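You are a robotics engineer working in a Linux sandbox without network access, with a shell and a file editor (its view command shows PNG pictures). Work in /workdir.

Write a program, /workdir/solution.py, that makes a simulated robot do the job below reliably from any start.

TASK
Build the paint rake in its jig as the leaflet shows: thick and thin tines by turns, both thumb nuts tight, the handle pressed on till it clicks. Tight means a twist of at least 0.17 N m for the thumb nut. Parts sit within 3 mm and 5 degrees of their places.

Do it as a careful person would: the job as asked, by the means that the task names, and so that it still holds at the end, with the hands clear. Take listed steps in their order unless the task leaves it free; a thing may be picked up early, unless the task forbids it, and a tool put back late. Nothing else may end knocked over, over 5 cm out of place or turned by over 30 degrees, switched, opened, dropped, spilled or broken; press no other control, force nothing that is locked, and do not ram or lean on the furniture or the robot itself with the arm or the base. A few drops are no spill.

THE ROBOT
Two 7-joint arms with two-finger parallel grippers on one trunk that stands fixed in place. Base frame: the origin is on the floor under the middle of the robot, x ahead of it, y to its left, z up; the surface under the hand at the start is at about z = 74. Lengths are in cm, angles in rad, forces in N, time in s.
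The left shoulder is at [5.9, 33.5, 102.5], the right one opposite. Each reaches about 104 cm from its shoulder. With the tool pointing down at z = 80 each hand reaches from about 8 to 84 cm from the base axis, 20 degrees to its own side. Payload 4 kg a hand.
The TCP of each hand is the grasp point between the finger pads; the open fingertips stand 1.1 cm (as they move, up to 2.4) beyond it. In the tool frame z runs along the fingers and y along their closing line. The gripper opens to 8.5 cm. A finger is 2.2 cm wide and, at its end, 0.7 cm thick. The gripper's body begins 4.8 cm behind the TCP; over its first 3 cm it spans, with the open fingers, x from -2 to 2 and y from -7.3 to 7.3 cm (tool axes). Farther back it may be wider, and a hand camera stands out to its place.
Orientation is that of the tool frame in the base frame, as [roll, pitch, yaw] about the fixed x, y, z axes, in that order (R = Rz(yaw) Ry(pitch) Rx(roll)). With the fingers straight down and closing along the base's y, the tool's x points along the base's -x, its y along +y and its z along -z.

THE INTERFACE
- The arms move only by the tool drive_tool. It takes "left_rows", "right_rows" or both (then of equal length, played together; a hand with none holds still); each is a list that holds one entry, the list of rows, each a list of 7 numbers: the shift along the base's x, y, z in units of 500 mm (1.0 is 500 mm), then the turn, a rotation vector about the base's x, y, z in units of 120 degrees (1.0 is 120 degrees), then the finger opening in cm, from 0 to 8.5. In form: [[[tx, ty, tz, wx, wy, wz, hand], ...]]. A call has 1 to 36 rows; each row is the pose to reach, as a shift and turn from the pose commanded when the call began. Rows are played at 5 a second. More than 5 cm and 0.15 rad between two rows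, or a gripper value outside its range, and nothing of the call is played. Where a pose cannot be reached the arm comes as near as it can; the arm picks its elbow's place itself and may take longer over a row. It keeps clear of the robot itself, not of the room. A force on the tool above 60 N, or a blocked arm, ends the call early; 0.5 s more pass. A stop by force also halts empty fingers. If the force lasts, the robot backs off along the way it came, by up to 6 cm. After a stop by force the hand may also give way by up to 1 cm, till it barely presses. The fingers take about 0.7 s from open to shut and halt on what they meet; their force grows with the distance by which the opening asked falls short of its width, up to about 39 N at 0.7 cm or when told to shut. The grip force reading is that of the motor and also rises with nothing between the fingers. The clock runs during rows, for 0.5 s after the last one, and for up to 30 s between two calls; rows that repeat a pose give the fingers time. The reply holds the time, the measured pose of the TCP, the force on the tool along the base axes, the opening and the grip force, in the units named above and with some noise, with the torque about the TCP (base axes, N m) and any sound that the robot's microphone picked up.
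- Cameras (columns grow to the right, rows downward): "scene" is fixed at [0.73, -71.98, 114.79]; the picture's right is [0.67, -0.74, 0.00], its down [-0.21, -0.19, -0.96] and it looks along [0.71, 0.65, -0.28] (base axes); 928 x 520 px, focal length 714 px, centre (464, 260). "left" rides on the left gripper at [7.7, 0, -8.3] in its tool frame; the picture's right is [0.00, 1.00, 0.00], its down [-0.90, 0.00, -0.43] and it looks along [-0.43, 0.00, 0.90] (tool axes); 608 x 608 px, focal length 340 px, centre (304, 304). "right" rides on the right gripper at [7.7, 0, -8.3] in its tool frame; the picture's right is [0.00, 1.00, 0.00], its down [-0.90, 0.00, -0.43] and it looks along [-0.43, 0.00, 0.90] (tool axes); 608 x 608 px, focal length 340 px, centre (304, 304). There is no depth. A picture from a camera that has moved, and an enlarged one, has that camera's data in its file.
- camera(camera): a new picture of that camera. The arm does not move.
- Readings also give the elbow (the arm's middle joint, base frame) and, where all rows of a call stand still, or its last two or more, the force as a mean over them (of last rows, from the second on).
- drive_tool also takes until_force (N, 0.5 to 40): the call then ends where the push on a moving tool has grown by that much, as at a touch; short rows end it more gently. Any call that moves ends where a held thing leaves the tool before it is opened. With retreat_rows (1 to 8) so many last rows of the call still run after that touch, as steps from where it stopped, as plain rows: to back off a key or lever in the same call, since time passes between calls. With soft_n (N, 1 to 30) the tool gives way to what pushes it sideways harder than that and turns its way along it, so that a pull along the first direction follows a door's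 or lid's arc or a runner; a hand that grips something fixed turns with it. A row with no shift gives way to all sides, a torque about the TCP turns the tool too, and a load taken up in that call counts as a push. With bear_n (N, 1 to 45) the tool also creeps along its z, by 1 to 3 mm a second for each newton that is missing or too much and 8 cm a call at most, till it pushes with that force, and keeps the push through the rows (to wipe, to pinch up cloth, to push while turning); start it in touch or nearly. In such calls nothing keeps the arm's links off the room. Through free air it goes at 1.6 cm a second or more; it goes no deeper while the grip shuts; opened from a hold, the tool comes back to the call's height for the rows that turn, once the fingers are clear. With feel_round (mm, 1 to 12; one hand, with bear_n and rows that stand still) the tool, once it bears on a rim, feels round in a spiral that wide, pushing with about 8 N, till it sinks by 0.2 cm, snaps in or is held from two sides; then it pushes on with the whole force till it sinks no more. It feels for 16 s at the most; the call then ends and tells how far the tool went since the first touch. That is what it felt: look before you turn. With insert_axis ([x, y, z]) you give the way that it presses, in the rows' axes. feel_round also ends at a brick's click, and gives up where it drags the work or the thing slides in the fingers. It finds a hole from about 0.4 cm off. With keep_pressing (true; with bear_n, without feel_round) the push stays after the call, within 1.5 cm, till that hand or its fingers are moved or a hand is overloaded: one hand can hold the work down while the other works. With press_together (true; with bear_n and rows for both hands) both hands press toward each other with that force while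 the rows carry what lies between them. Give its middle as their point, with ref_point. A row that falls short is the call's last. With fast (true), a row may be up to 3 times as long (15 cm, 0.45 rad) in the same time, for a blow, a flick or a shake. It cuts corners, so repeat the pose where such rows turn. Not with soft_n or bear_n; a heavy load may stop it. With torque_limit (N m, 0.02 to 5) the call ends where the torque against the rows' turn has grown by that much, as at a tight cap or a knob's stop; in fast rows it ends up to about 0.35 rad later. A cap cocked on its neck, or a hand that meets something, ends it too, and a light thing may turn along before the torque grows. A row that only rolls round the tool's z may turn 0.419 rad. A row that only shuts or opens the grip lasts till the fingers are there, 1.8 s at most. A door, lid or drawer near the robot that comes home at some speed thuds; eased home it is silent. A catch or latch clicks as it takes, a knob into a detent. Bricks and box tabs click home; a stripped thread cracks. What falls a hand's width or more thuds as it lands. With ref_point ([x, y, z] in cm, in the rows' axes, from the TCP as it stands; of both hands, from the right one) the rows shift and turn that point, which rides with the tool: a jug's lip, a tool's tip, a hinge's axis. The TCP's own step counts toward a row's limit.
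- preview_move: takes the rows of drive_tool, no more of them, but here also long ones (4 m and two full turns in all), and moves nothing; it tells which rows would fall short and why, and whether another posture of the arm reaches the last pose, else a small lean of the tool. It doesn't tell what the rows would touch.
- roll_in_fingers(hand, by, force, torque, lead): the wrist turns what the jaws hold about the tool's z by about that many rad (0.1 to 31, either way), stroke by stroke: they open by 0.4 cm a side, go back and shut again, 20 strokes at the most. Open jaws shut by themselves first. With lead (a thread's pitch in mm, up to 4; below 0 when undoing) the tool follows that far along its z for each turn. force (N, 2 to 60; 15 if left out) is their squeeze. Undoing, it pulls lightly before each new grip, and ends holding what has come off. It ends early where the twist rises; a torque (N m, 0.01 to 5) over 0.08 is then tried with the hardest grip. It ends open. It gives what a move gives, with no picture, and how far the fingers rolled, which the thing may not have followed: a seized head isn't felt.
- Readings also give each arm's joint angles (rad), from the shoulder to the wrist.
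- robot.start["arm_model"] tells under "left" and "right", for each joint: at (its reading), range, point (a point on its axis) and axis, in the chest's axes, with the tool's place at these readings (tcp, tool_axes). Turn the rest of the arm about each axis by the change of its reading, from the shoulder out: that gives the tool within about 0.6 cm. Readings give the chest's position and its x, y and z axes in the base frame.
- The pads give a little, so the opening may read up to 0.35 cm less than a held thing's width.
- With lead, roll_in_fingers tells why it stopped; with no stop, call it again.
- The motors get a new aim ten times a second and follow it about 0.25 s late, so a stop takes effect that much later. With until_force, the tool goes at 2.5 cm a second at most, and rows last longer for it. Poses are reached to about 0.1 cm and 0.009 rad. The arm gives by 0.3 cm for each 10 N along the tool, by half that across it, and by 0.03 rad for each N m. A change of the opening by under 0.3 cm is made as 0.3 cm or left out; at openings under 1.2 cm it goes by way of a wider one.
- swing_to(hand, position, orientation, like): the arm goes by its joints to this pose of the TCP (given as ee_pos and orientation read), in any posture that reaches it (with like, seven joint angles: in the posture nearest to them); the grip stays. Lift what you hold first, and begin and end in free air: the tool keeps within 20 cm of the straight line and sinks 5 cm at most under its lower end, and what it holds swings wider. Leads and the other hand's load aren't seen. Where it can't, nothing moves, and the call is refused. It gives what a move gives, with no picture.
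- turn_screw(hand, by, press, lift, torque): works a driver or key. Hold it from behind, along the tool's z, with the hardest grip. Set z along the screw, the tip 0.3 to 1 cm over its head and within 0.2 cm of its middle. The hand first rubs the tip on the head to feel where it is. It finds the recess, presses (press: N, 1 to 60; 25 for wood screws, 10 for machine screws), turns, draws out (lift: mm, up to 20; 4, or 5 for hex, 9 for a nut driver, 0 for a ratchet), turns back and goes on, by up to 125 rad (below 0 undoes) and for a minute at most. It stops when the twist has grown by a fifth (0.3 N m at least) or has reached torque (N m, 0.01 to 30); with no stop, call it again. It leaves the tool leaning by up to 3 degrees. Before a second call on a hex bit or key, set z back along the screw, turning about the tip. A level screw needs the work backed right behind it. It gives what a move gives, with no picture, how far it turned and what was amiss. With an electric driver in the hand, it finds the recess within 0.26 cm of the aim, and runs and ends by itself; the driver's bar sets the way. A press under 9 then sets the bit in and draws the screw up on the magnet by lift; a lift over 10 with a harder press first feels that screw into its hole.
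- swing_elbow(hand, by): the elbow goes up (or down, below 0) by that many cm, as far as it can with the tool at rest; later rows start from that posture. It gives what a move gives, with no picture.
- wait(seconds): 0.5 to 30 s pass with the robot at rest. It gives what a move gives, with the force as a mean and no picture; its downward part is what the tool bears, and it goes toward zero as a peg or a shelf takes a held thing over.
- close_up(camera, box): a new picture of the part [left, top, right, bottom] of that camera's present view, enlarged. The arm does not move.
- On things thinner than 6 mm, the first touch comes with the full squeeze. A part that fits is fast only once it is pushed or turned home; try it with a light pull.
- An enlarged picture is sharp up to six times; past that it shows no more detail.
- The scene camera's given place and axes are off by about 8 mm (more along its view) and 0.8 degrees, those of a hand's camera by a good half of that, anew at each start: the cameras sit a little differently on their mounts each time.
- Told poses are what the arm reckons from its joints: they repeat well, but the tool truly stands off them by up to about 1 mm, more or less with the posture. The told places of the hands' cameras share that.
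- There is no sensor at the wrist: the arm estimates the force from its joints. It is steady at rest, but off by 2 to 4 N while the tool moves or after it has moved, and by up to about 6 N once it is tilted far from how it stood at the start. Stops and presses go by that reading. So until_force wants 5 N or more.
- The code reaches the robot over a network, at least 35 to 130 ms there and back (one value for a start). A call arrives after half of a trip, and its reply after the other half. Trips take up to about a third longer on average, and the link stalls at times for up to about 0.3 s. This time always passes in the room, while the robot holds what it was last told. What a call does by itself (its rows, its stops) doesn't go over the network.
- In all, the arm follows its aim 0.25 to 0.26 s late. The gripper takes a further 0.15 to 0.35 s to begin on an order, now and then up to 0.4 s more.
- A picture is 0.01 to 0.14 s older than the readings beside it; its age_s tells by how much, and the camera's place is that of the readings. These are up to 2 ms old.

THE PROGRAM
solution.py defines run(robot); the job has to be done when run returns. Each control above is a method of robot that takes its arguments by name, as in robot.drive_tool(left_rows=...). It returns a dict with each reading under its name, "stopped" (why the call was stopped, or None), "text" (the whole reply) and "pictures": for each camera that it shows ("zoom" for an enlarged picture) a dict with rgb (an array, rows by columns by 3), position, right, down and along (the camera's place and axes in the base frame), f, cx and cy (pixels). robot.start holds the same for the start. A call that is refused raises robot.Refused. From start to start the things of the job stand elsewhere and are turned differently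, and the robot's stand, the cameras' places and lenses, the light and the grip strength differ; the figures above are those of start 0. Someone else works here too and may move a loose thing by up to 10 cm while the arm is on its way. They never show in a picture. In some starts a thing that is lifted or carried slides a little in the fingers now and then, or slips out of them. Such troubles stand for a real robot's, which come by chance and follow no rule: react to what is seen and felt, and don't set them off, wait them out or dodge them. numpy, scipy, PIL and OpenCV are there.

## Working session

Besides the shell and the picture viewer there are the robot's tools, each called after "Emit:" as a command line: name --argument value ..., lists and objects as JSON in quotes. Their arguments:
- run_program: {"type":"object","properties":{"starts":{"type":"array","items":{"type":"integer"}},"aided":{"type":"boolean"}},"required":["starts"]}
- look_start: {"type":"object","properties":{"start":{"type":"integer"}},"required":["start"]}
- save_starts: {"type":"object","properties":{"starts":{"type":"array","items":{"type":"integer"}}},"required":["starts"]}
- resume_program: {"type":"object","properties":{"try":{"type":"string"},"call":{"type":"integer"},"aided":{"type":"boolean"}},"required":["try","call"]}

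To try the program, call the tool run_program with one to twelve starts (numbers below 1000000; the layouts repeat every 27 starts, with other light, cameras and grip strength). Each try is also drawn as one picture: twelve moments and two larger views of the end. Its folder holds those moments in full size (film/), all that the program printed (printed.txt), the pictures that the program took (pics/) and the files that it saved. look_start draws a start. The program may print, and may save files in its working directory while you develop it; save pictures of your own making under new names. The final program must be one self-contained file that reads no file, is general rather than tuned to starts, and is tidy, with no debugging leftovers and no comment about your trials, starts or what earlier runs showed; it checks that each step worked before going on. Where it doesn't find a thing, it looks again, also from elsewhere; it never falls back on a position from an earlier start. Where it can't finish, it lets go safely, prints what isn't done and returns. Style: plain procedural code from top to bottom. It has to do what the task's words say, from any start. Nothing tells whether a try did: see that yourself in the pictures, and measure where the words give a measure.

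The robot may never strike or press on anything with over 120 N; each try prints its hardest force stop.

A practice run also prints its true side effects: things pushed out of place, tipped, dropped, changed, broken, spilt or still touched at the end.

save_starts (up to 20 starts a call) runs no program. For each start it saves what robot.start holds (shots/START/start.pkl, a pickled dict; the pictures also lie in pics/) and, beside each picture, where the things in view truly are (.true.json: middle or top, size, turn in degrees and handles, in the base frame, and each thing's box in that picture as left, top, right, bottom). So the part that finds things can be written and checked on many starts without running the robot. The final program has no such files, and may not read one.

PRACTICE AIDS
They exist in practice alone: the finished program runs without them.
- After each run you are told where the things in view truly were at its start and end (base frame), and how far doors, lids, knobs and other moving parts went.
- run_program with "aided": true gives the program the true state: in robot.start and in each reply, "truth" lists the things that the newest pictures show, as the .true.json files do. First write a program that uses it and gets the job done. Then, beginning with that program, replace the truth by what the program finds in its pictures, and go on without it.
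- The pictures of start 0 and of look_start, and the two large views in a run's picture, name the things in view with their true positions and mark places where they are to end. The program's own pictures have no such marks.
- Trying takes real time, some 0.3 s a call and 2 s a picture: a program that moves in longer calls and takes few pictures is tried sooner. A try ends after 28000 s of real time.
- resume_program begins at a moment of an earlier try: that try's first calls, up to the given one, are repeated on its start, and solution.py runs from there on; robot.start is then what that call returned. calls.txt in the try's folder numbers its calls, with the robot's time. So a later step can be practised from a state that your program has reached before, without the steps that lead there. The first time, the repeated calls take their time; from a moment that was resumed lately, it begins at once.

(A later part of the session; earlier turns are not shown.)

```bash
cd /workdir; cat src/40_pick.py src/50_seat.py src/55_fasten.py
```

```text
# ---------------------------------------------------------------- picking up and putting down

# Where a kind is gripped for mounting (points of its own frame, the best first), its width there,
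# and how far the fingertips should reach past that point.
GRIPS = {
    "spine": ([(u, 0, 0.7) for u in (0, 2, -2, 4, -4, 6, -6)], 2.6, 0.5),
    "clamp": ([(u, 0, 0.5) for u in (0, 2, -2, 4, -4, 6, -6)], 2.6, 0.32),
    "nut": ([(0, 0, 0.6)], 2.45, 0.35),
    "thick": ([(0, 0, 0.5)], 1.2, 0.3),
    "thin": ([(0, 0, 0.5)], 1.2, 0.3),
    "handle": ([(0, 0, 5.8)], 2.7, 1.0),
}
# The same for a part that lies on its side.
SIDE_GRIPS = {
    "spine": ([(u, 0, 0.7) for u in (4, -4, 6, -6, 2, -2)], 1.4, 0.8),
    "clamp": ([(u, 0, 0.5) for u in (4, -4, 6, -6, 2, -2)], 1.0, 0.8),
    "nut": ([(0, 0, 0.6)], 2.45, 0.5),
    "thick": ([(0, 0, -1.5), (0, 0, -2.2)], 0.72, 0.35),
    "thin": ([(0, 0, -1.5), (0, 0, -2.2)], 0.41, 0.3),
    "handle": ([(0, 0, 1.1)], 2.8, 1.0),
}
HELD_FIRM = (0.08, 0.1, 0.05, 0.02, 0.03, 0.02)
HELD_LOOSE = (0.7, 0.2, 0.7, 0.1, 0.3, 0.1)


def slant_of(thing, r):
    """The angle by which a tool with these axes is off from straight above the thing's top."""
    return angle_between(-r[:, 2], thing["r"][:, 2])


def ready_to_mount(thing, r):
    return slant_of(thing, r) < (0.07 if thing["kind"] == "nut" else 0.35)


def ways_in(hand, thing, awkward):
    """Directions from which the fingers may come at a thing."""
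    if OTHER[hand] in held:
        return [-thing["r"][:, 2]]
    faces = np.vstack([thing["r"].T, -thing["r"].T])[[1, 2, 4, 5] if thing["kind"] in BARS else [2, 5]]
    outward = bearing(thing["p"] - shoulder[hand])
    leans, sides = ((0.3, 0.6, 0.85, 1.1), np.arange(8) * np.pi / 4) if awkward else ((0.15, 0.3, 0.45), (0, 0.7, -0.7, 1.6, -1.6))
    return [way for way in faces if way[2] < -0.7] + [-UP] + [leaning(outward + side, lean) for lean in leans for side in sides]


def grip_spots(thing, r, awkward):
    """Where a tool with these axes may grip a thing, as (cost, the place of the fingertips, width)."""
    kind, across = thing["kind"], abs(r[:, 1] @ thing["r"])
    from_side = across[2] > across[1] if kind in BARS else slant_of(thing, r) > 0.9
    points, width, past = (SIDE_GRIPS if from_side else GRIPS)[kind]
    spots_on = [(point, width) for point in points]
    if awkward and kind in BARS:
        spots_on += [((u, *points[0][1:]), width) for u in (8, -8, 11, -11)]
    elif awkward and from_side and kind != "nut":
        spots_on += [((0, 0, z), 2.7) for z in (5.0, 6.8)] if kind == "handle" else [((0, 0, 0.5), 1.2), ((0, 0, -3.2), width)]
    askew = np.arccos(min(across.max(), 1)) if kind in BARS else 0
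    return [(6 * askew + 0.2 * rank + 4 * short + abs(aside), place_of(thing, point) + r @ (aside, 0, past - short),
             width + 2.4 * np.sin(askew))
            for rank, (point, width) in enumerate(spots_on) for aside in ((0, 0.6, -0.6) if awkward else [0])
            for short in (0, 0.1, 0.2, 0.4, 0.7) if short < past - 0.05]


def grip_choices(hand, thing, awkward):
    """Ways to grip a thing where it is, as (cost, place, axes, width), the cheapest first."""
    axis = thing["r"][:, 0 if thing["kind"] in BARS else 2]
    choices = []
    for z in ways_in(hand, thing, awkward):
        end_on = abs(z @ axis) > 0.99
        for x in [thing["r"] @ heading(k * np.pi / 8) for k in range(16)] if end_on else (axis, -axis):
            r = frame(x, z)
            roll = twist(hand, middle_of(thing), r)
            cost = 3 * angle_between(z, -UP) + 3 * (not ready_to_mount(thing, r)) + 0.3 * x[1] * SIDE[hand] + 0.15 * roll ** 2
            for more, tips, width in grip_spots(thing, r, awkward) if abs(roll) < TWIST_LIMIT - 0.1 else []:
                p = tips - fingertips(width) * z
                if all(ARM_FOLD < stretch(hand, q, r) < ARM_REACH for q in (p, p - 7 * z)):
                    choices.append((cost + more, p, r, width))
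    return sorted(choices, key=lambda choice: choice[0])


def best_grip(hand, thing, obstacles, awkward=False):
    """The cheapest grip with room for the fingers, as (cost, place, axes, width, opening), or None."""
    obstacles = [other for other in obstacles if np.linalg.norm(other["p"] - thing["p"]) < 65]
    best = None
    for cost, p, r, width in grip_choices(hand, thing, awkward)[:3000 if awkward else 600]:
        if best and cost > best[0]:
            break
        if clearance(hand_body(p, r, width), obstacles) < 0.08 or not reachable(hand, p, r):
            continue
        for spare in (1.6, 0.9, 0.5):
            room = clearance(hand_body(p - 0.4 * r[:, 2], r, width + spare), obstacles, 0.5)
            worth = cost + 6 * (0.5 - room) + 0.5 / spare
            if room > 0.1 and (not best or worth < best[0]):
                best = worth, p, r, width, width + spare
    return best


def look_again(thing, views, reach=1.0, slack=FREE):
    """Refit a thing that should be where it was; tells whether it is."""
    found = fit(thing, views, reach, slack, others=others_than(thing))
    note('look',thing,found) #D
    if fits_well(found):
        thing.update(found)
    return fits_well(found)


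def is_other_tine(thing, views):
    """Whether a tine has the colour of the other kind of tine rather than its own."""
    if thing["kind"] not in BORE:
        return False
    shares = {kind: colour_share(dict(thing, kind=kind), views, others_than(thing)) for kind in BORE}
    return max(shares.values()) > shares[thing["kind"]] + 0.4


def take_hold(hand, thing):
    p, r = tool(hand)
    held[hand] = thing, (thing["p"] - p) @ r, r.T @ thing["r"]


def check_hold(hand):
    """Measure how the held thing sits in the fingers; gives the picture.

    One picture tells distance poorly, so the last measure counts strongly unless the thing has slid."""
    thing = held[hand][0]
    view = enlarged(hand, skin(thing), 0.8)
    bare = dict(view, moving=view["moving"][:1])
    p, r = tool(hand)
    firm = fit(thing, [bare], 0.3, HELD_FIRM, r)
    slid = fit(thing, [bare], 1.2, HELD_LOOSE, r)
    note('hold',thing,firm,tool(hand)[1],[bare]) #D
    if not fits_well(firm, 0.1) and not fits_well(slid, 0.1):
        view = enlarged(hand, skin(thing), 4)
        bare, pads = dict(view, moving=view["moving"][:1]), p + 1.7 * r[:, 2]
        for pivot in [turn(angle * r[:, 1]) for angle in (0, 0.3, -0.3, 0.6, -0.6, 0.9, -0.9)]:
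            guess = part(thing["kind"], pads + pivot @ (thing["p"] - pads), pivot @ thing["r"])
            slid = max(slid, fit(guess, [bare], 1.2, HELD_LOOSE, r), key=lambda one: one["score"])
    moved = np.linalg.norm(firm["p"] - thing["p"]) > 0.15 or slid["score"] > firm["score"] + 0.04
    if moved: note('hold',thing,slid,tool(hand)[1],[bare]) #D
    found = slid if moved and slid["score"] > firm["score"] - 0.04 else firm
    if not fits_well(found):
        raise Mishap("the %s is not seen in the fingers" % thing["kind"])
    thing.update(found)
    take_hold(hand, thing)
    return dict(view, moving=bare["moving"] + [dict(thing)])


def come_in(hand, p, r, beside):
    """Move the open fingers the last stretch to a pose, feeling for anything in their way."""
    for _ in range(3):
        if not drive(hand, p - tool(hand)[0], step=0.4, until_force=10)["stopped"]:
            return settle(hand, p, r, [(0, 0, 2)], 0.06, 2)
        if np.linalg.norm(p - tool(hand)[0]) < 0.35:
            return
        drive(hand, -0.5 * r[:, 2])
    drive(hand, -3 * r[:, 2])
    raise Mishap("the fingers met something beside the %s" % beside)


def grasp(hand, thing):
    """Come up to a thing, which the other hand may be holding, and shut the fingers on it."""
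    def plan():
        obstacles = others_than(thing) + [hand_body(*tool(OTHER[hand]), opening(OTHER[hand]))]
        return best_grip(hand, thing, obstacles) or best_grip(hand, thing, obstacles, awkward=True)

    views = []
    for back in (7.0, 3.0):
        grip = plan()
        if grip is None:
            raise Mishap("no room to grip the %s" % thing["kind"])
        _, p, r, width, gap = grip
        travel(hand, p - back * r[:, 2], r, gap)
        views.append(enlarged(hand, skin(thing), 1.5))
        if not look_again(thing, views, 0.8, (0.5, 0.5, 0.15, 0.05, 0.05, 0.1)) or is_other_tine(thing, views):
            raise Mishap("the %s is not where it was" % thing["kind"])
        if OTHER[hand] in held:
            take_hold(OTHER[hand], thing)
    log('  grasp',hand,thing['kind'],'colour',[round(colour_share(dict(thing,kind=k),views,others_than(thing)),2) for k in ([thing['kind']]+[k for k in BORE if k!=thing['kind']]*(thing['kind'] in BORE))],'cost %.1f'%grip[0],'z',r[:,2],'tips',own(thing,p+fingertips(width)*r[:,2]),'gap',round(gap,1)) #D
    _, p, r, width, gap = plan() or grip
    travel(hand, p - 3 * r[:, 2], r, gap)
    settle(hand, p - 2 * r[:, 2], r, [(0, 0, 2)], 0.06, 3)
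    come_in(hand, p, r, thing["kind"])
    if abs(set_fingers(hand, 0) - width) > min(0.7, width / 2):
        set_fingers(hand, gap)
        drive(hand, -3 * r[:, 2])
        raise Mishap("the fingers missed the %s" % thing["kind"])
    take_hold(hand, thing)


def way_out(hand):
    """The level draw after which the held thing lifts clear of whatever is over it."""
    p, r = tool(hand)

    def trouble(draw):
        points = [p + 0.4 * UP + k * draw for k in np.linspace(0.2, 1, 5)] + [p + draw + h * UP for h in range(1, 11)]
        return sum(0.4 - room_at(hand, q, r, enough=0.4) for q in points) + 0.02 * np.linalg.norm(draw)

    if trouble(np.zeros(3)) < 0.3:
        return np.zeros(3)
    return min((length * heading(k * np.pi / 6) for length in (0, 1.5, 3, 5, 7) for k in range(12)), key=trouble)


def pick(hand, thing):
    """Grasp a thing and lift it; one that does not stand upright may first have to come out from under something."""
    grasp(hand, thing)
    upright = thing["r"][2, 2] > 0.95 and (thing["kind"] in BORE or tool(hand)[1][2, 2] < -0.95)
    draw = np.zeros(3) if upright else way_out(hand)
    if draw.any():
        log('  draw',draw) #D
        drive(hand, 0.4 * UP)
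        drive(hand, draw, step=0.5, until_force=10)
    drive(hand, UP * (5.0 if thing["kind"] in BORE else 3.0))
    check_hold(hand)


def let_go(hand, spare=1.2, back=3.0):
    held.pop(hand, None)
    set_fingers(hand, min(opening(hand) + spare, 8.5))
    drive(hand, -back * tool(hand)[1][:, 2])


def put_down(hand):
    """Set the held thing on a free spot that both hands reach, as near to a steady rest as the gripper allows."""
    thing, grip_p, grip_r = held[hand]
    lying = thing["kind"] in (*BORE, "handle") and slant_of(thing, tool(hand)[1]) > 0.35

    def righting(top):
        return swing(top, unit(flat(top)) if lying else UP * np.sign(top[2]) if thing["kind"] == "nut" else UP)

    turns = []
    for yaw, share in product(np.arange(0, 2 * np.pi, np.pi / 6), (1, 0.85, 0.7, 0.55, 0.4, 0)):
        needed = righting(pointing(yaw) @ grip_r[:, 2])
        r = turn(share * needed) @ pointing(yaw)
        gripper, load = bodies_at(hand, -r @ grip_p, r, opening(hand) + 1)
        height = max(0.2 - skin(gripper)[:, 2].min(), -skin(load)[:, 2].min())
        fall = height + skin(load)[:, 2].min()
        turns.append(((1 - share) * np.linalg.norm(needed) + 2 * fall + 0.03 * wrap(yaw) ** 2, height, r))
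    spots_near = sorted(product(range(36, 49, 4), range(-24, 25, 4)), key=lambda xy: np.hypot(xy[0] - 44, xy[1] - 16 * SIDE[hand]))
    for (_, height, r), spot in product(sorted(turns, key=lambda choice: choice[0])[:24], spots_near):
        p = at_height(spot, table["z"] + height) - r @ grip_p
        if reachable(hand, p, r) and all(clearance(body, others_than(), 3, floor=False) >= 3 for body in bodies_at(hand, p, r)):
            break
    else:
        raise Mishap("no free spot for the %s" % thing["kind"])
    travel(hand, p + 4 * UP, r)
    drive(hand, -4.1 * UP, step=0.3, until_force=6)
    let_go(hand, 1.0, 4.0)
    thing["r"] = turn(righting(thing["r"][:, 2])) @ thing["r"]
    thing["p"] = thing["p"] + UP * (table["z"] - skin(thing)[:, 2].min())


def meeting_poses(giver):
    """Poses that hold the thing out with its top toward the other hand, the handiest first."""
    _, grip_p, grip_r = held[giver]
    apart = unit(UP + grip_r[:, 2])
    poses = []
    for ahead, height, aside, roll in product((44, 50, 56), (85, 90, 96, 103), (0, 0.35, -0.35, 0.7, -0.7), range(16)):
        r = frame(UP, heading(aside - SIDE[giver] * np.pi / 2)) @ turn(UP * roll * np.pi / 8) @ frame([1, 1, 0], apart).T
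        p = np.array([ahead, 0, height]) - r @ grip_p
        downward = r @ (UP - grip_r[:, 2]) @ [0.2, 0, -1]
        if r[2, 2] < 0.1 and reachable(giver, p, r):
            cramped = 3 * max(0.45 - wrist_bend(giver, p, r), 0) + 0.15 * twist(giver, p, r) ** 2
            poses.append((0.05 * height + abs(aside) - 3 * downward + cramped, p, r))
    return [pose[1:] for pose in sorted(poses, key=lambda pose: pose[0])]


def hand_over(giver):
    """Pass the held thing to the other hand, which takes it by its top; tells whether there is a way to."""
    taker = OTHER[giver]
    park(taker)
    for p, r in meeting_poses(giver)[:200]:
        gripper, load = bodies_at(giver, p, r)
        if room_at(giver, p, r, enough=3) >= 3:
            grip = best_grip(taker, load, others_than() + [gripper])
            if grip and clearance(hand_body(*grip[1:3], grip[4]), others_than(), 3) >= 3:
                break
    else:
        return False
    travel(giver, p, r)
    check_hold(giver)
    grasp(taker, held[giver][0])
    let_go(giver, 1.5, 7.0)
    park(giver)
    check_hold(taker)
    return True


# ---------------------------------------------------------------- setting a part into its place

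# For each kind: what it goes onto, at which height of that, and how far over its seat it first meets it.
SEATS = {"spine": ("jig", POCKET_FLOOR, 0.8), "thick": ("spine", 1.4, 4.0), "thin": ("spine", 1.4, 4.0),
         "clamp": ("spine", 2.4, 2.1), "nut": ("spine", 3.4, 1.1), "handle": ("clamp", 1.0, 1.4)}
LEADS = {"spine": [(-11, 0, 0), (11, 0, 0)], "clamp": [(x, 0, 0) for x in STUDS], "nut": [(0, 0, 0)],
         "thick": [(0, 0, -4)], "thin": [(0, 0, -4)], "handle": [(0, 0, 0)]}
HOVER = 0.5


def seat_of(kind, along):
    """A part of that kind as it would sit in its place."""
    base = all_of(SEATS[kind][0])[0]
    return part(kind, place_of(base, (along, 0, SEATS[kind][1])), base["r"])


def fallen_into_place(kind, along):
    """The loose part that has slipped onto its stud or pin, or None."""
    seat = seat_of(kind, along)
    for thing in filter(is_loose, all_of(kind)):
        if (abs(middle_of(thing) - middle_of(seat)) < (0.4, 0.4, 1.0)).all() and abs(thing["r"][2, 2]) > 0.97:
            return thing
    return None


def tool_for(hand, seat, like):
    """The pose, with axes like the given ones, that has the held thing in the seat."""
    _, grip_p, grip_r = held[hand]
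    x = like @ grip_r[:, 0]
    if seat["kind"] in BARS:
        x = seat["r"][:, 0] * np.sign(x @ seat["r"][:, 0])
    r = frame(x, seat["r"][:, 2]) @ grip_r.T
    return seat["p"] - r @ grip_p, r


def seating_axes(hand, seat):
    """The tool's axes that suit the seat best."""
    across = bearing(seat["r"][:, 0])
    choices = []
    for yaw in across + np.arange(0, 2 * np.pi, np.pi / 4 if seat["kind"] in ("nut", "handle") else np.pi):
        p, r = tool_for(hand, seat, pointing(yaw))
        high = p + UP * (SEATS[seat["kind"]][2] + 2)
        room = clearance(hand_body(high, r, opening(hand) + 1), others_than())
        if reachable(hand, high, r) and room > 0.5:
            choices.append((abs(twist(hand, p, r)) + 0.01 * r[0, 0], len(choices), r))
    return min(choices)[2] if choices else None


def line_up(hand, along):
    """Hold the part just over its place; gives the tool's pose with the part seated."""
    kind = held[hand][0]["kind"]
    base, lift = all_of(SEATS[kind][0])[0], SEATS[kind][2] + HOVER
    seat = seat_of(kind, along)
    r = seating_axes(hand, seat)
    if r is None:
        raise Mishap("the place of the %s is out of reach" % kind)
    p, r = tool_for(hand, seat, r)
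    shown = place_of(seat, LEADS[kind]) + UP * SEATS[kind][2]
    offsets = [(-4, 3, -8), (1, -3, -2)] if kind in BARS else [(-7, 0, -3), (0, 5, -2), (0, -5, -2)]
    views = []
    for q in [p + UP * lift + r @ offset for offset in offsets]:
        if len(views) < 2 - (kind in BORE) and reachable(hand, q, r) and room_at(hand, q, r) > 0.8:
            travel(hand, q, r)
            views.append(enlarged(hand, shown, 3))
            see_base(base, views)
    for _ in range(3):
        p, r = tool_for(hand, seat_of(kind, along), r)
        travel(hand, p + UP * lift, r)
        settle(hand, p + UP * lift, r, held[hand][1] + LEADS[kind] @ held[hand][2].T, 0.1, 2)
        before = own(seat_of(kind, along), place_of(held[hand][0], LEADS[kind]))
        view = check_hold(hand)
        if kind in BORE:
            see_base(base, views + [view])
        if abs(own(seat_of(kind, along), place_of(held[hand][0], LEADS[kind])) - before).max() < 0.2:
            break
    p, r = tool_for(hand, seat_of(kind, along), r)
    miss = settle(hand, p + UP * lift, r, held[hand][1] + LEADS[kind] @ held[hand][2].T, 0.03)
    log('settled',round(miss,3)) #D
    return p, r


def see_base(base, views):
    if not look_again(base, views, 0.6, (0.4, 0.4, 0.1, 0.01, 0.01, 0.03)):
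        raise Mishap("the %s is not where it was" % base["kind"])


def short_of(hand, p):
    return tool(hand)[0][2] - p[2]


def lower_in(hand, along, aim, enough):
    """Lower the held part toward aim cm over its seat, again and again till it gets lower than enough."""
    kind = held[hand][0]["kind"]
    for attempt in range(4):
        p, r = line_up(hand, along)
        drive(hand, -UP * (short_of(hand, p) - aim), step=0.2, until_force=8)
        log('short',round(short_of(hand,p),2),(tool(hand)[0]-p)@r,force(hand)) #D
        if short_of(hand, p) < enough:
            return
        drive(hand, UP * (SEATS[kind][2] + HOVER + 0.3 - short_of(hand, p)))
    raise Mishap("the %s does not go into its place" % kind)


def is_seated(thing, along, views, within=0.25):
    """Whether the views show the part level in its place. It cannot be too low, though it may seem a little so."""
    seat = seat_of(thing["kind"], along)
    seen = look_again(thing, views, 0.8, (0.3, 0.3, 0.5, 0.03, 0.03, 0.03))
    off = thing["p"] - seat["p"]
    return (seen and abs(off[:2]).max() < within and -0.6 < off[2] < within
            and angle_between(thing["r"][:, 2], seat["r"][:, 2]) < 0.06)


def sits_right(hand, thing, along):
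    """Look, from where the hand is and from beside that, whether a part sits in its place."""
    thing.update(seat_of(thing["kind"], along))
    p, r = tool(hand)
    views = [enlarged(hand, skin(thing), 1.0)]
    for offset in ((-6, 0, -1), (0, 5, -1), (0, -5, -1)):
        if len(views) < 2 and reachable(hand, p + r @ offset, r) and room_at(hand, p + r @ offset, r) > 0.8:
            travel(hand, p + r @ offset, r)
            views.append(enlarged(hand, skin(thing), 1.0))
    return is_seated(thing, along, views)


# ---------------------------------------------------------------- the thumb nuts and the handle

PITCH = 0.1
FREE_TURNS = 4.5            # a nut has not met the clamp bar yet after these
SNUG, TIGHT = 0.26, 0.38    # N m, well over the twist asked for, as the wrist reads it roughly
NUT_GAP = 3.8


def see_nut(hand, nut, views=()):
    views = [*views, enlarged(hand, skin(nut), 1.5)]
    if not look_again(nut, views, 0.6, (0.15, 0.15, 0.4, 0.01, 0.01, 0.01)):
        for place in [place for place, thing in mounted.items() if thing is nut]:
            del mounted[place]
        raise Mishap("a nut is not seen on its stud")


def nut_grip(nut):
    return nut["p"] + UP * (0.35 + fingertips(2.45))


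def come_to_nut(hand, nut):
    """Bring the open fingers round a nut that is on its stud."""
    r = pointing(bearing(nut["p"] - shoulder[hand]))
    travel(hand, nut_grip(nut) + r @ (-5, 0, -6), r, NUT_GAP + 0.5)
    views = [enlarged(hand, skin(nut), 1.5)]
    travel(hand, nut_grip(nut) + 3 * UP, r)
    see_nut(hand, nut, views)
    settle(hand, nut_grip(nut) + 2 * UP, r, [(0, 0, 2)], 0.06, 3)
    come_in(hand, nut_grip(nut), r, "nut")


def roll_nut(hand, nut, turns, torque=SNUG):
    """Screw the nut between the fingers down by so many turns; tells whether the twist rose to the torque first."""
    goal = nut["turns"] + turns
    for _ in range(6):
        reply = call("roll_in_fingers", hand=hand, by=2 * np.pi * min(goal - nut["turns"], 2), force=15,
                     torque=torque, lead=10 * PITCH)
        asked[hand] = opening(hand)
        rolled = abs(reply["fingers rolled"]) / (2 * np.pi)
        nut.update(p=nut["p"] - UP * PITCH * rolled, turns=nut["turns"] + rolled)
        see_nut(hand, nut)
        settle(hand, nut_grip(nut), frame(tool(hand)[1][:, 0], -UP), [(0, 0, 2)], 0.05, 4)
        if "torque asked for" in (reply["stopped"] or ""):
            return True
        if goal - nut["turns"] < 0.05:
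            break
    return False


def put_nut_on(along):
    """Set a nut on its stud and screw it most of the way down."""
    bring_jig_near()
    nut = mounted.get(("nut", along)) or fallen_into_place("nut", along)
    if nut and nut.get("turns", 0) > FREE_TURNS - 0.05:
        return
    if nut:
        hand, seat = "right", seat_of("nut", along)
        nut.update(p=middle_of(nut) - UP * MIDDLE["nut"], r=seat["r"])
        park("left")
        come_to_nut(hand, nut)
        nut["turns"] = np.clip(FREE_TURNS + 1 - (nut["p"] - seat["p"])[2] / PITCH, 0, FREE_TURNS - 0.1)
    else:
        hand = fetch("nut", along)
        lower_in(hand, along, 0.5, 0.95)
        nut = held.pop(hand)[0]
        nut["turns"] = 0
    mounted["nut", along] = nut
    roll_nut(hand, nut, FREE_TURNS - nut["turns"])
    drive(hand, 4 * UP)


def tighten_nuts():
    """Screw the nuts down by turns, so that neither tips the clamp bar, till both are tight."""
    for along in STUDS:
        put_nut_on(along)
    park("left")
    snug, tight = set(), set()
    for along in STUDS * 10:
        nut = mounted["nut", along]
        come_to_nut("right", nut)
        if roll_nut("right", nut, 0.75):
            snug.add(along)
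            if len(snug) == 2:
                roll_nut("right", nut, 0.18, TIGHT)
                tight.add(along)
        log('tighten',along,snug,tight,round(nut['turns'],2),'height',round(nut['p'][2]-seat_of('nut',along)['p'][2],2)) #D
        drive("right", 4 * UP)
        if along in tight and not sits_right("right", nut, along):
            raise Mishap("a nut is not down on the clamp bar")
        if len(tight) == 2:
            return
    raise Mishap("the nuts do not come tight")


def press_handle_on():
    """Press the handle onto its pin till it clicks."""
    if ("handle", 0) in mounted:
        return
    bring_jig_near()
    handle = fallen_into_place("handle", 0)
    if handle:
        hand = "left"
        park("right")
        grasp(hand, handle)
    else:
        hand = fetch("handle", 0)
        handle = held[hand][0]
        lower_in(hand, 0, 0.1, 0.6)
    held.pop(hand)
    clicked = any("heard" in drive(hand, -1.5 * UP, step=0.1, until_force=push)["text"] for push in (24, 32, 40))
    if clicked:
        handle.update(seat_of("handle", 0))
        mounted["handle", 0] = handle
    let_go(hand, 1.5, 5.0)
    if not clicked:
        raise Mishap("the handle does not click")
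```

```bash
cd /workdir; cat src/60_jig.py src/70_job.py; cat dev/devtools.py dev/r3.py dev/r5.py dev/r7.py dev/r8.py
```

```text
# ---------------------------------------------------------------- sliding the jig

LOW = 0.25      # the height of fingertips that push the jig by the edge of its plate


def within_reach(jig, margin=0.0):
    """Whether the left hand reaches all holes and the pin, and the right one has room to turn both nuts."""
    work = [("left", u, 16) for u in HOLES["thick"]] + [("left", 0, 20)] + [("right", u, 16) for u in STUDS]
    if any(stretch(hand, place_of(jig, (u, 0, z)), pointing(0)) > ARM_REACH - margin for hand, u, z in work):
        return False
    return all(clearance(hand_body(place_of(jig, (u, 0, 12)), pointing(yaw), NUT_GAP), all_of("leaflet"), 5) > 2 + margin
               for u in STUDS for yaw in np.arange(-1.5, 1.6, 0.5))


def slid_by(thing, shift):
    return dict(thing, p=thing["p"] + shift)


def push_pose(jig, before, shift):
    """A hand, pose and opening with which both fingertips push the jig, already slid by before, by shift."""
    way, length = unit(shift), np.linalg.norm(shift)
    rake = list(mounted.values())
    rest = others_than(jig, *rake)
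    jig, rake = slid_by(jig, before), [slid_by(thing, before) for thing in rake]
    steps = [way * s for s in np.linspace(0, length, int(length / 2) + 2)]
    least = min(1.0, clearance(jig, rest, floor=False) - 0.05)
    if any(clearance(slid_by(jig, step), rest, floor=False) < least for step in steps):
        return None
    if abs(way @ jig["r"][:, 1]) > 0.5:
        faces = [(-3.96, LOW, 8.5)]
    else:
        faces = [(-12.72, 3.8, 2.6)] + ([] if rake else [(9.27, 3.8, 2.6)]) + [(-13.48, LOW, 5.5)]
    hands = sorted(HANDS, key=lambda hand: np.linalg.norm(jig["p"] - shoulder[hand]))
    for on_post, on_plate in zip((0.18, 0.3, 0.1, 0, -0.1, -0.2, -0.35), (0.03, -0.08, 0.1, 0.15, -0.2, 0.2, -0.35)):
        for (distance, height, gap), hand, facing in product(faces, hands, (1, -1)):
            lean = on_plate if height == LOW else on_post
            r = frame(facing * way, leaning(bearing(way), lean))
            tips = jig["p"] + way * (distance - 1.1 - 0.6) + UP * (height + 1.1 * abs(np.sin(lean)))
            p = tips - fingertips(gap) * r[:, 2]
            gripper = hand_body(p, r, gap)
            if (all(reachable(hand, q, r) for q in (p + 6 * UP, p + shift + 6 * UP))
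                    and clearance(gripper, [jig], floor=False) > 0.25 and clearance(gripper, rake, floor=False) >= 1
                    and all(clearance(slid_by(gripper, step), rest, floor=False) > 0.7 for step in steps)):
                return hand, p, r, gap
    return None


def next_push(jig, will_do):
    """The first of at most two pushes, along the jig and across it, that bring it to a place that will do."""
    ticks = np.arange(-22.0, 23.0)
    for u, v in sorted(product(ticks, ticks), key=lambda uv: np.abs(uv).sum() + 3 * np.count_nonzero(uv)):
        legs = [leg for leg in (u * flat(jig["r"][:, 0]), v * flat(jig["r"][:, 1])) if leg.any()]
        if legs and will_do(slid_by(jig, sum(legs))):
            for first, *second in (legs, legs[::-1]):
                pose = push_pose(jig, np.zeros(3), first)
                if pose and all(push_pose(jig, first, leg) for leg in second):
                    return first, pose
    raise Mishap("no free way to slide the jig")


def see_jig(hand):
    jig = all_of("jig")[0]
    outward = bearing(jig["p"] - shoulder[hand])
    views = [view for yaw in (-0.8, 0.8) for view in view_from(hand, jig["p"] + 3 * UP, 26, outward + yaw)]
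    found = fit(jig, views, 2.0, ON_TABLE, others=others_than(jig))
    found = fit(found, views, 0.5, ON_TABLE, others=others_than(jig))
    note('jig',jig,found) #D
    if not fits_well(found):
        raise Mishap("the jig is not where it was")
    move_jig_to(found)


def push_along(hand, p, shift):
    """Push slowly from p on by shift, keeping the fingertips at their height; gives how far they went."""
    way, length = unit(shift), np.linalg.norm(shift)
    stops = 0
    for k in range(int(length) + 8):
        off = tool(hand)[0] - p
        if length - off @ way < 0.25 or stops == 3:
            break
        ahead = way * min(length - off @ way + 0.1, 0.6 if k < 6 else 2)
        level = UP * np.clip(0.03 * force(hand)[2] - off[2], -0.3, 0.3)
        stops += bool(drive(hand, ahead + level, step=0.2, until_force=40)["stopped"])
    return (tool(hand)[0] - p) @ way


def slide_jig(done, will_do):
    """Push the jig over the table till it is at a place that counts as done; will_do is the stricter aim."""
    jig = all_of("jig")[0]
    for _ in range(6):
        if done(jig):
            return
        hand = next_push(jig, will_do)[1][0]
        park(OTHER[hand])
        see_jig(hand)
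        shift, (hand, p, r, gap) = next_push(jig, will_do)
        log('push',hand,shift,p,r[:,2],gap) #D
        park(OTHER[hand])
        travel(hand, p + 5 * UP, r, gap)
        settle(hand, p + 4 * UP, r, within=0.1, tries=2)
        come_in(hand, p, r, "jig")
        move_jig_to(slid_by(jig, unit(shift) * max(push_along(hand, p, shift + 0.6 * unit(shift)) - 0.6, 0)))
        drive(hand, -1.8 * unit(shift))
        drive(hand, 6 * UP)
        see_jig(hand)
    if not done(jig):
        raise Mishap("the jig does not slide to where it should")


def bring_jig_near():
    if held and not within_reach(all_of("jig")[0]):
        put_down(*held)
    slide_jig(within_reach, lambda jig: within_reach(jig, 1.0))


def put_jig_back():
    home = all_of("jig")[0]["home"]
    slide_jig(lambda jig: np.linalg.norm(jig["p"] - home) < 2.5, lambda jig: np.linalg.norm(jig["p"] - home) < 1.2)


# ---------------------------------------------------------------- the job

NAMES = {"spine": "the spine", "thick": "a thick tine", "thin": "a thin tine", "clamp": "the clamp bar",
         "nut": "a thumb nut", "handle": "the handle"}
ATTEMPTS = 8


def easiest(kind):
    """The loose part of that kind that is best taken next, and the hand for it. One on the rake comes first."""
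    usual = "left" if kind in BORE else "right"
    choices = []
    for thing in filter(is_loose, all_of(kind)):
        in_the_way = clearance(thing, mounted.values(), floor=False) < 1
        for awkward in (False, True):
            grips = [(best_grip(hand, thing, others_than(thing), awkward), hand) for hand in HANDS]
            choices += [(grip[0] + 3 * (hand != usual) + 10 * awkward - 20 * in_the_way, hand, thing) for grip, hand in grips if grip]
            if any(grip for grip, _ in grips):
                break
    if not choices:
        raise Mishap("%s is not found where a hand can grip it" % NAMES[kind])
    return min(choices, key=lambda choice: choice[0])[1:]


def fetch(kind, along):
    """Get a part into a hand so that it can be mounted; gives that hand."""
    for _ in range(6):
        if not held:
            hand, thing = easiest(kind)
            park(OTHER[hand])
            pick(hand, thing)
        (hand, (thing, _, _)), = held.items()
        if is_wound_up(hand):
            park(hand)
        r = tool(hand)[1]
        if ready_to_mount(thing, r) and seating_axes(hand, seat_of(kind, along)) is not None:
            return hand
        if kind == "nut" or slant_of(thing, r) < 0.9 or not hand_over(hand):
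            put_down(hand)
    raise Mishap("%s cannot be gripped the right way" % NAMES[kind])


def lay_in(kind, along):
    """Put the spine, a tine or the clamp bar in its place."""
    bring_jig_near()
    hand = fetch(kind, along)
    thing = held[hand][0]
    lower_in(hand, along, -0.1, 0.8 if kind in BORE else 0.25)
    let_go(hand, 1.0, 4.0)
    if not sits_right(hand, thing, along):
        raise Mishap("%s does not sit right" % NAMES[kind])
    mounted[kind, along] = thing


def survey():
    if not is_set_up():
        take_stock(set_up_cameras())
    if not all_of("jig"):
        raise Mishap("the jig is not found")
    all_of("jig")[0]["home"] = all_of("jig")[0]["p"].copy()


def secure_handle():
    """Lay the handle on the table if it lies so near the board's edge that a jolt would send it rolling."""
    bring_jig_near()
    for board, handle in product(all_of("board"), all_of("handle")):
        inside = (SHAPES["board"]["solids"][0][1] - abs(own(board, middle_of(handle))))[:2].min()
        if not held and 0 < inside < 2.5 and abs(handle["r"][2, 2]) < 0.1:
            pick(*easiest("handle"))
    if held:
        put_down(*held)


def inspect_rake():
    """Look whether the clamp bar, the nuts and the handle, which cover the rest, still sit as they should."""
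    jig = all_of("jig")[0]
    hand = min(HANDS, key=lambda hand: np.linalg.norm(jig["p"] - shoulder[hand]))
    park(OTHER[hand])
    outward = bearing(jig["p"] - shoulder[hand])
    views = [view for side in (-1.2, 0, 1.2)
             for view in view_from(hand, jig["p"] + 9 * UP, 27, outward + side / 2, leaning(outward + side, 0.4), 15)]
    for (kind, along), thing in mounted.items():
        if kind in ("clamp", "nut", "handle") and not is_seated(thing, along, views, 0.4):
            raise Mishap("%s is not seen in its place" % NAMES[kind])


def keep_trying(step, *arguments):
    """Do a step; after a mishap, look at everything anew and begin it again."""
    for attempt in range(ATTEMPTS):
        try:
            if attempt and is_set_up():
                look_round(3 * (attempt % 3))
                if held and attempt % 2 == 0:
                    put_down(*held)
            return step(*arguments)
        except Mishap as mishap:
            reason = str(mishap)
            log('MISHAP t%.0f'%now['t'],reason); print('t%.0f'%now['t'],arguments,reason); give_up_early() #D
    raise Trouble(reason)


def leave_safely():
    """Set down what a hand holds and take both hands away from the work."""
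    for _ in range(3):
        try:
            park_both()
            if held:
                put_down(*held)
            return park_both()
        except Mishap as mishap:
            print("While clearing the hands: %s." % mishap)


def run(the_robot):
    global robot
    robot = the_robot
    take_readings(robot.start)
    for hand in HANDS:
        asked[hand] = 8.5
        shoulder[hand] = np.array([5.9, 33.5 * SIDE[hand], 102.5])
    steps = [("find the parts", survey), ("keep the handle from rolling off", secure_handle), ("lay the spine in the jig", lay_in, "spine", 0)]
    steps += [("put in a %s tine" % kind, lay_in, kind, along) for kind in HOLES for along in HOLES[kind]]
    steps += [("lay the clamp bar on", lay_in, "clamp", 0)]
    steps += [("screw a thumb nut on", put_nut_on, along) for along in STUDS]
    steps += [("tighten the thumb nuts", tighten_nuts), ("press the handle on", press_handle_on),
              ("slide the jig back to its place", put_jig_back), ("look the rake over", inspect_rake)]
    try:
        while steps:
            log('=====',steps[0][0],steps[0][2:]) #D
            keep_trying(*steps[0][1:])
            steps.pop(0)
        print("The rake is built.")
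    except Trouble as trouble:
        print("Stopped: %s. Not done: %s." % (trouble, "; ".join(step[0] for step in steps)))
    leave_safely()


import pickle,time
np.set_printoptions(precision=2,suppress=True,linewidth=200)
NOTES=[];LOGF=open('log.txt','w')
def log(*a): print(*a,file=LOGF,flush=True)
ELB=open('elbow.txt','w')
def swivel(h):
    p,r=tool(h); n=unit(p-31*r[:,2]-shoulder[h]); e=np.array(now[h+'_elbow'])-shoulder[h]; up=UP-n*n[2]
    return np.degrees(np.arctan2(SIDE[h]*np.cross(e,up)@n,e@up))
def trace(control,arguments,reply):
    h='left' if 'left_rows' in arguments or arguments.get('hand')=='left' else 'right'
    print(control[:5],'%.0f'%now['t'],h,tool(h)[0].round(0),'z',tool(h)[1][:,2].round(1),'elbow',np.round(now[h+'_elbow']),'sw %.0f'%swivel(h),'tw %.2f'%twist(h,*tool(h)),np.array(now[h+'_joint angles']).round(1),file=ELB,flush=True)
    extra=[l for l in reply['text'].split('\n') if not l.startswith(('left_','right_','chest','t:')) and 'joints allow' not in l and 'so far' not in l]
    h='left' if 'left_rows' in arguments or arguments.get('hand')=='left' else 'right'
    opts={k:v for k,v in arguments.items() if not k.endswith('rows')}
    if extra or opts or reply['stopped']: log('  call',control,opts,'t',now['t'],h,tool(h)[0],'F',force(h),'op',opening(h),(reply['stopped'] or '')[:60],extra)
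def note(tag,old,new,axes=np.eye(3),views=None):
    log('t%.0f'%now['t'],tag,old['kind'],'p',new['p'],'d',(new['p']-old['p'])@axes,'rot',np.degrees(turn_between(old['r'],new['r'])@axes),'s%.2f n%d'%(new['score'],new.get('count',0)),'#%d'%len(NOTES))
    if views is None:
        import sys
        views=sys._getframe(1).f_locals['views']
    NOTES.append(1)
    pickle.dump(dict(tag=tag,old=dict(old),new=dict(new),views=[{k:({} if k=='blurred' else v) for k,v in w.items() if k!='tint'} for w in views],things=[dict(t) for t in others_than(old)]),open('n%03d.pkl'%(len(NOTES)-1),'wb'))
def begin(bot):
    global robot
    robot=bot
    if 'right' not in bot.start.get('pictures',{}): bot.start['pictures']={h:{'f':340.} for h in HANDS}
    now.update({k:v for k,v in bot.start.items() if k!='pictures'})
    for h in HANDS:
        asked[h]=8.5 if opening(h)>8.3 else (0 if now[h+'_finger_force']>10 else opening(h))
        shoulder[h]=np.array([5.9,33.5*SIDE[h],102.5])
STOCK=[];MISH=[]
def dump_views(views,name='stock'):
    pickle.dump(dict(views=[{k:({} if k=='blurred' else v) for k,v in w.items() if k!='tint'} for w in views],things=things,mounted=mounted,held=held,table=table,table_tint=table_tint),open(name+'%d.pkl'%len(STOCK),'wb')); STOCK.append(1)
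def give_up_early():
    MISH.append(1); save_state('state%d.pkl'%len(MISH))
    if len(MISH)>=MAX_MISHAPS: raise Trouble('dev stop')
MAX_MISHAPS=5
def save_state(name):
    pickle.dump(dict(things=things,mounted=mounted,held=held,mount=mount,told_mount=told_mount,table=table,table_tint=table_tint,asked=asked),open(name,'wb'))
def load_state(name):
    S=pickle.load(open(name,'rb'))
    things.extend(S['things']);held.update(S['held']);mounted.update(S.get('mounted',{}));mount.update(S['mount']);told_mount.update(S['told_mount']);table.update(S['table']);table_tint.update(S['table_tint']);asked.update(S['asked'])

class Saboteur:
    """Lets a held thing go after a set carrying distance (dev only)."""
    def __init__(s,bot): s.bot=bot; s.left=None; s.next=lambda kind:None; s.cur=None; s.truth={}
    def __getattr__(s,n): return getattr(s.bot,n)
    def camera(s,**kw):
        rep=s.bot.camera(**kw)
        T=rep.get('truth')
        if T:
            T=T['things'] if isinstance(T,dict) and 'things' in T else T
            if isinstance(T,dict): T=sum([v['things'] if isinstance(v,dict) else v for v in T.values()],[])
            for t in T: s.truth[t['name'],tuple(np.round(t.get('centre',[0,0,0]),0))]=t
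        return rep
    def drive_tool(s,**kw):
        if len(held)==1:
            (hand,(thing,_,_)),=held.items()
            if thing is not s.cur: s.cur=thing; s.left=s.next(thing['kind'])
            if s.left is not None and list(kw)==[hand+'_rows']:
                rows=np.array(kw[hand+'_rows'][0]); d=np.cumsum(np.linalg.norm(np.diff(np.vstack([np.zeros(3),rows[:,:3]*50]),axis=0),axis=1))
                if d[-1]>s.left:
                    k=int(np.argmax(d>s.left)); rows=rows[:k+3]; rows[max(k-1,0):,6]=opening(hand)+1.2
                    s.bot.drive_tool(**{hand+'_rows':[rows.tolist()]})
                    rep=s.bot.drive_tool(**{hand+'_rows':[[[0,0,0,0,0,0,rows[-1,6]]]]})
                    log('SABOTAGE',thing['kind'],np.array(rep[hand+'_ee_pos'])); print('drop',thing['kind'],np.array(rep[hand+'_ee_pos']).round(0))
                    asked[hand]=rows[-1,6]; s.left=None; s.cur=None
                    return dict(rep,stopped='the held thing left the tool')
                s.left-=d[-1]
        return s.bot.drive_tool(**kw)
real_run=run
def run(bot):
    real_run(bot); save_state('state.pkl')
real_run=run
MAX_MISHAPS=9
def run(bot):
    rng=np.random.default_rng(int(abs(bot.start['pictures']['scene']['position'][0])*1e4)+SEED)
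    sab=Saboteur(bot); count={}
    def nxt(kind):
        count[kind]=count.get(kind,0)+1
        if rng.random()<CHANCE.get(kind,0) and sum(v for k,v in count.items() if k=='drops')<DROPS:
            count['drops']=count.get('drops',0)+1
            return rng.uniform(1,{'nut':45,'handle':50}.get(kind,42))
    sab.next=nxt
    real_run(sab); save_state('state.pkl')
SEED=0; DROPS=5; CHANCE=dict(spine=.5,thick=0,thin=0,clamp=.6,nut=.4,handle=.6)
def run(bot):
    begin(bot); load_state(STATE)
    inspect_rake(); leave_safely()
MAX_MISHAPS=14
real_lay_in=lay_in
def lay_in(kind,along):
    if kind==STOP_AT: raise Trouble('dev end')
    real_lay_in(kind,along)
def run(bot):
    rng=np.random.default_rng(int(abs(bot.start['pictures']['scene']['position'][0])*1e4)+SEED)
    sab=Saboteur(bot); count={'drops':0}
    def nxt(kind):
        if rng.random()<CHANCE.get(kind,0) and count['drops']<DROPS and not any(t.get('dropped') for t,_,_ in held.values()):
            count['drops']+=1
            return rng.uniform(2,FAR.get(kind,38))
    sab.next=nxt
    real_run(sab); save_state('state.pkl')
SEED=1; DROPS=6; STOP_AT='clamp'; FAR={}; CHANCE=dict(thick=.5,thin=.6)
```

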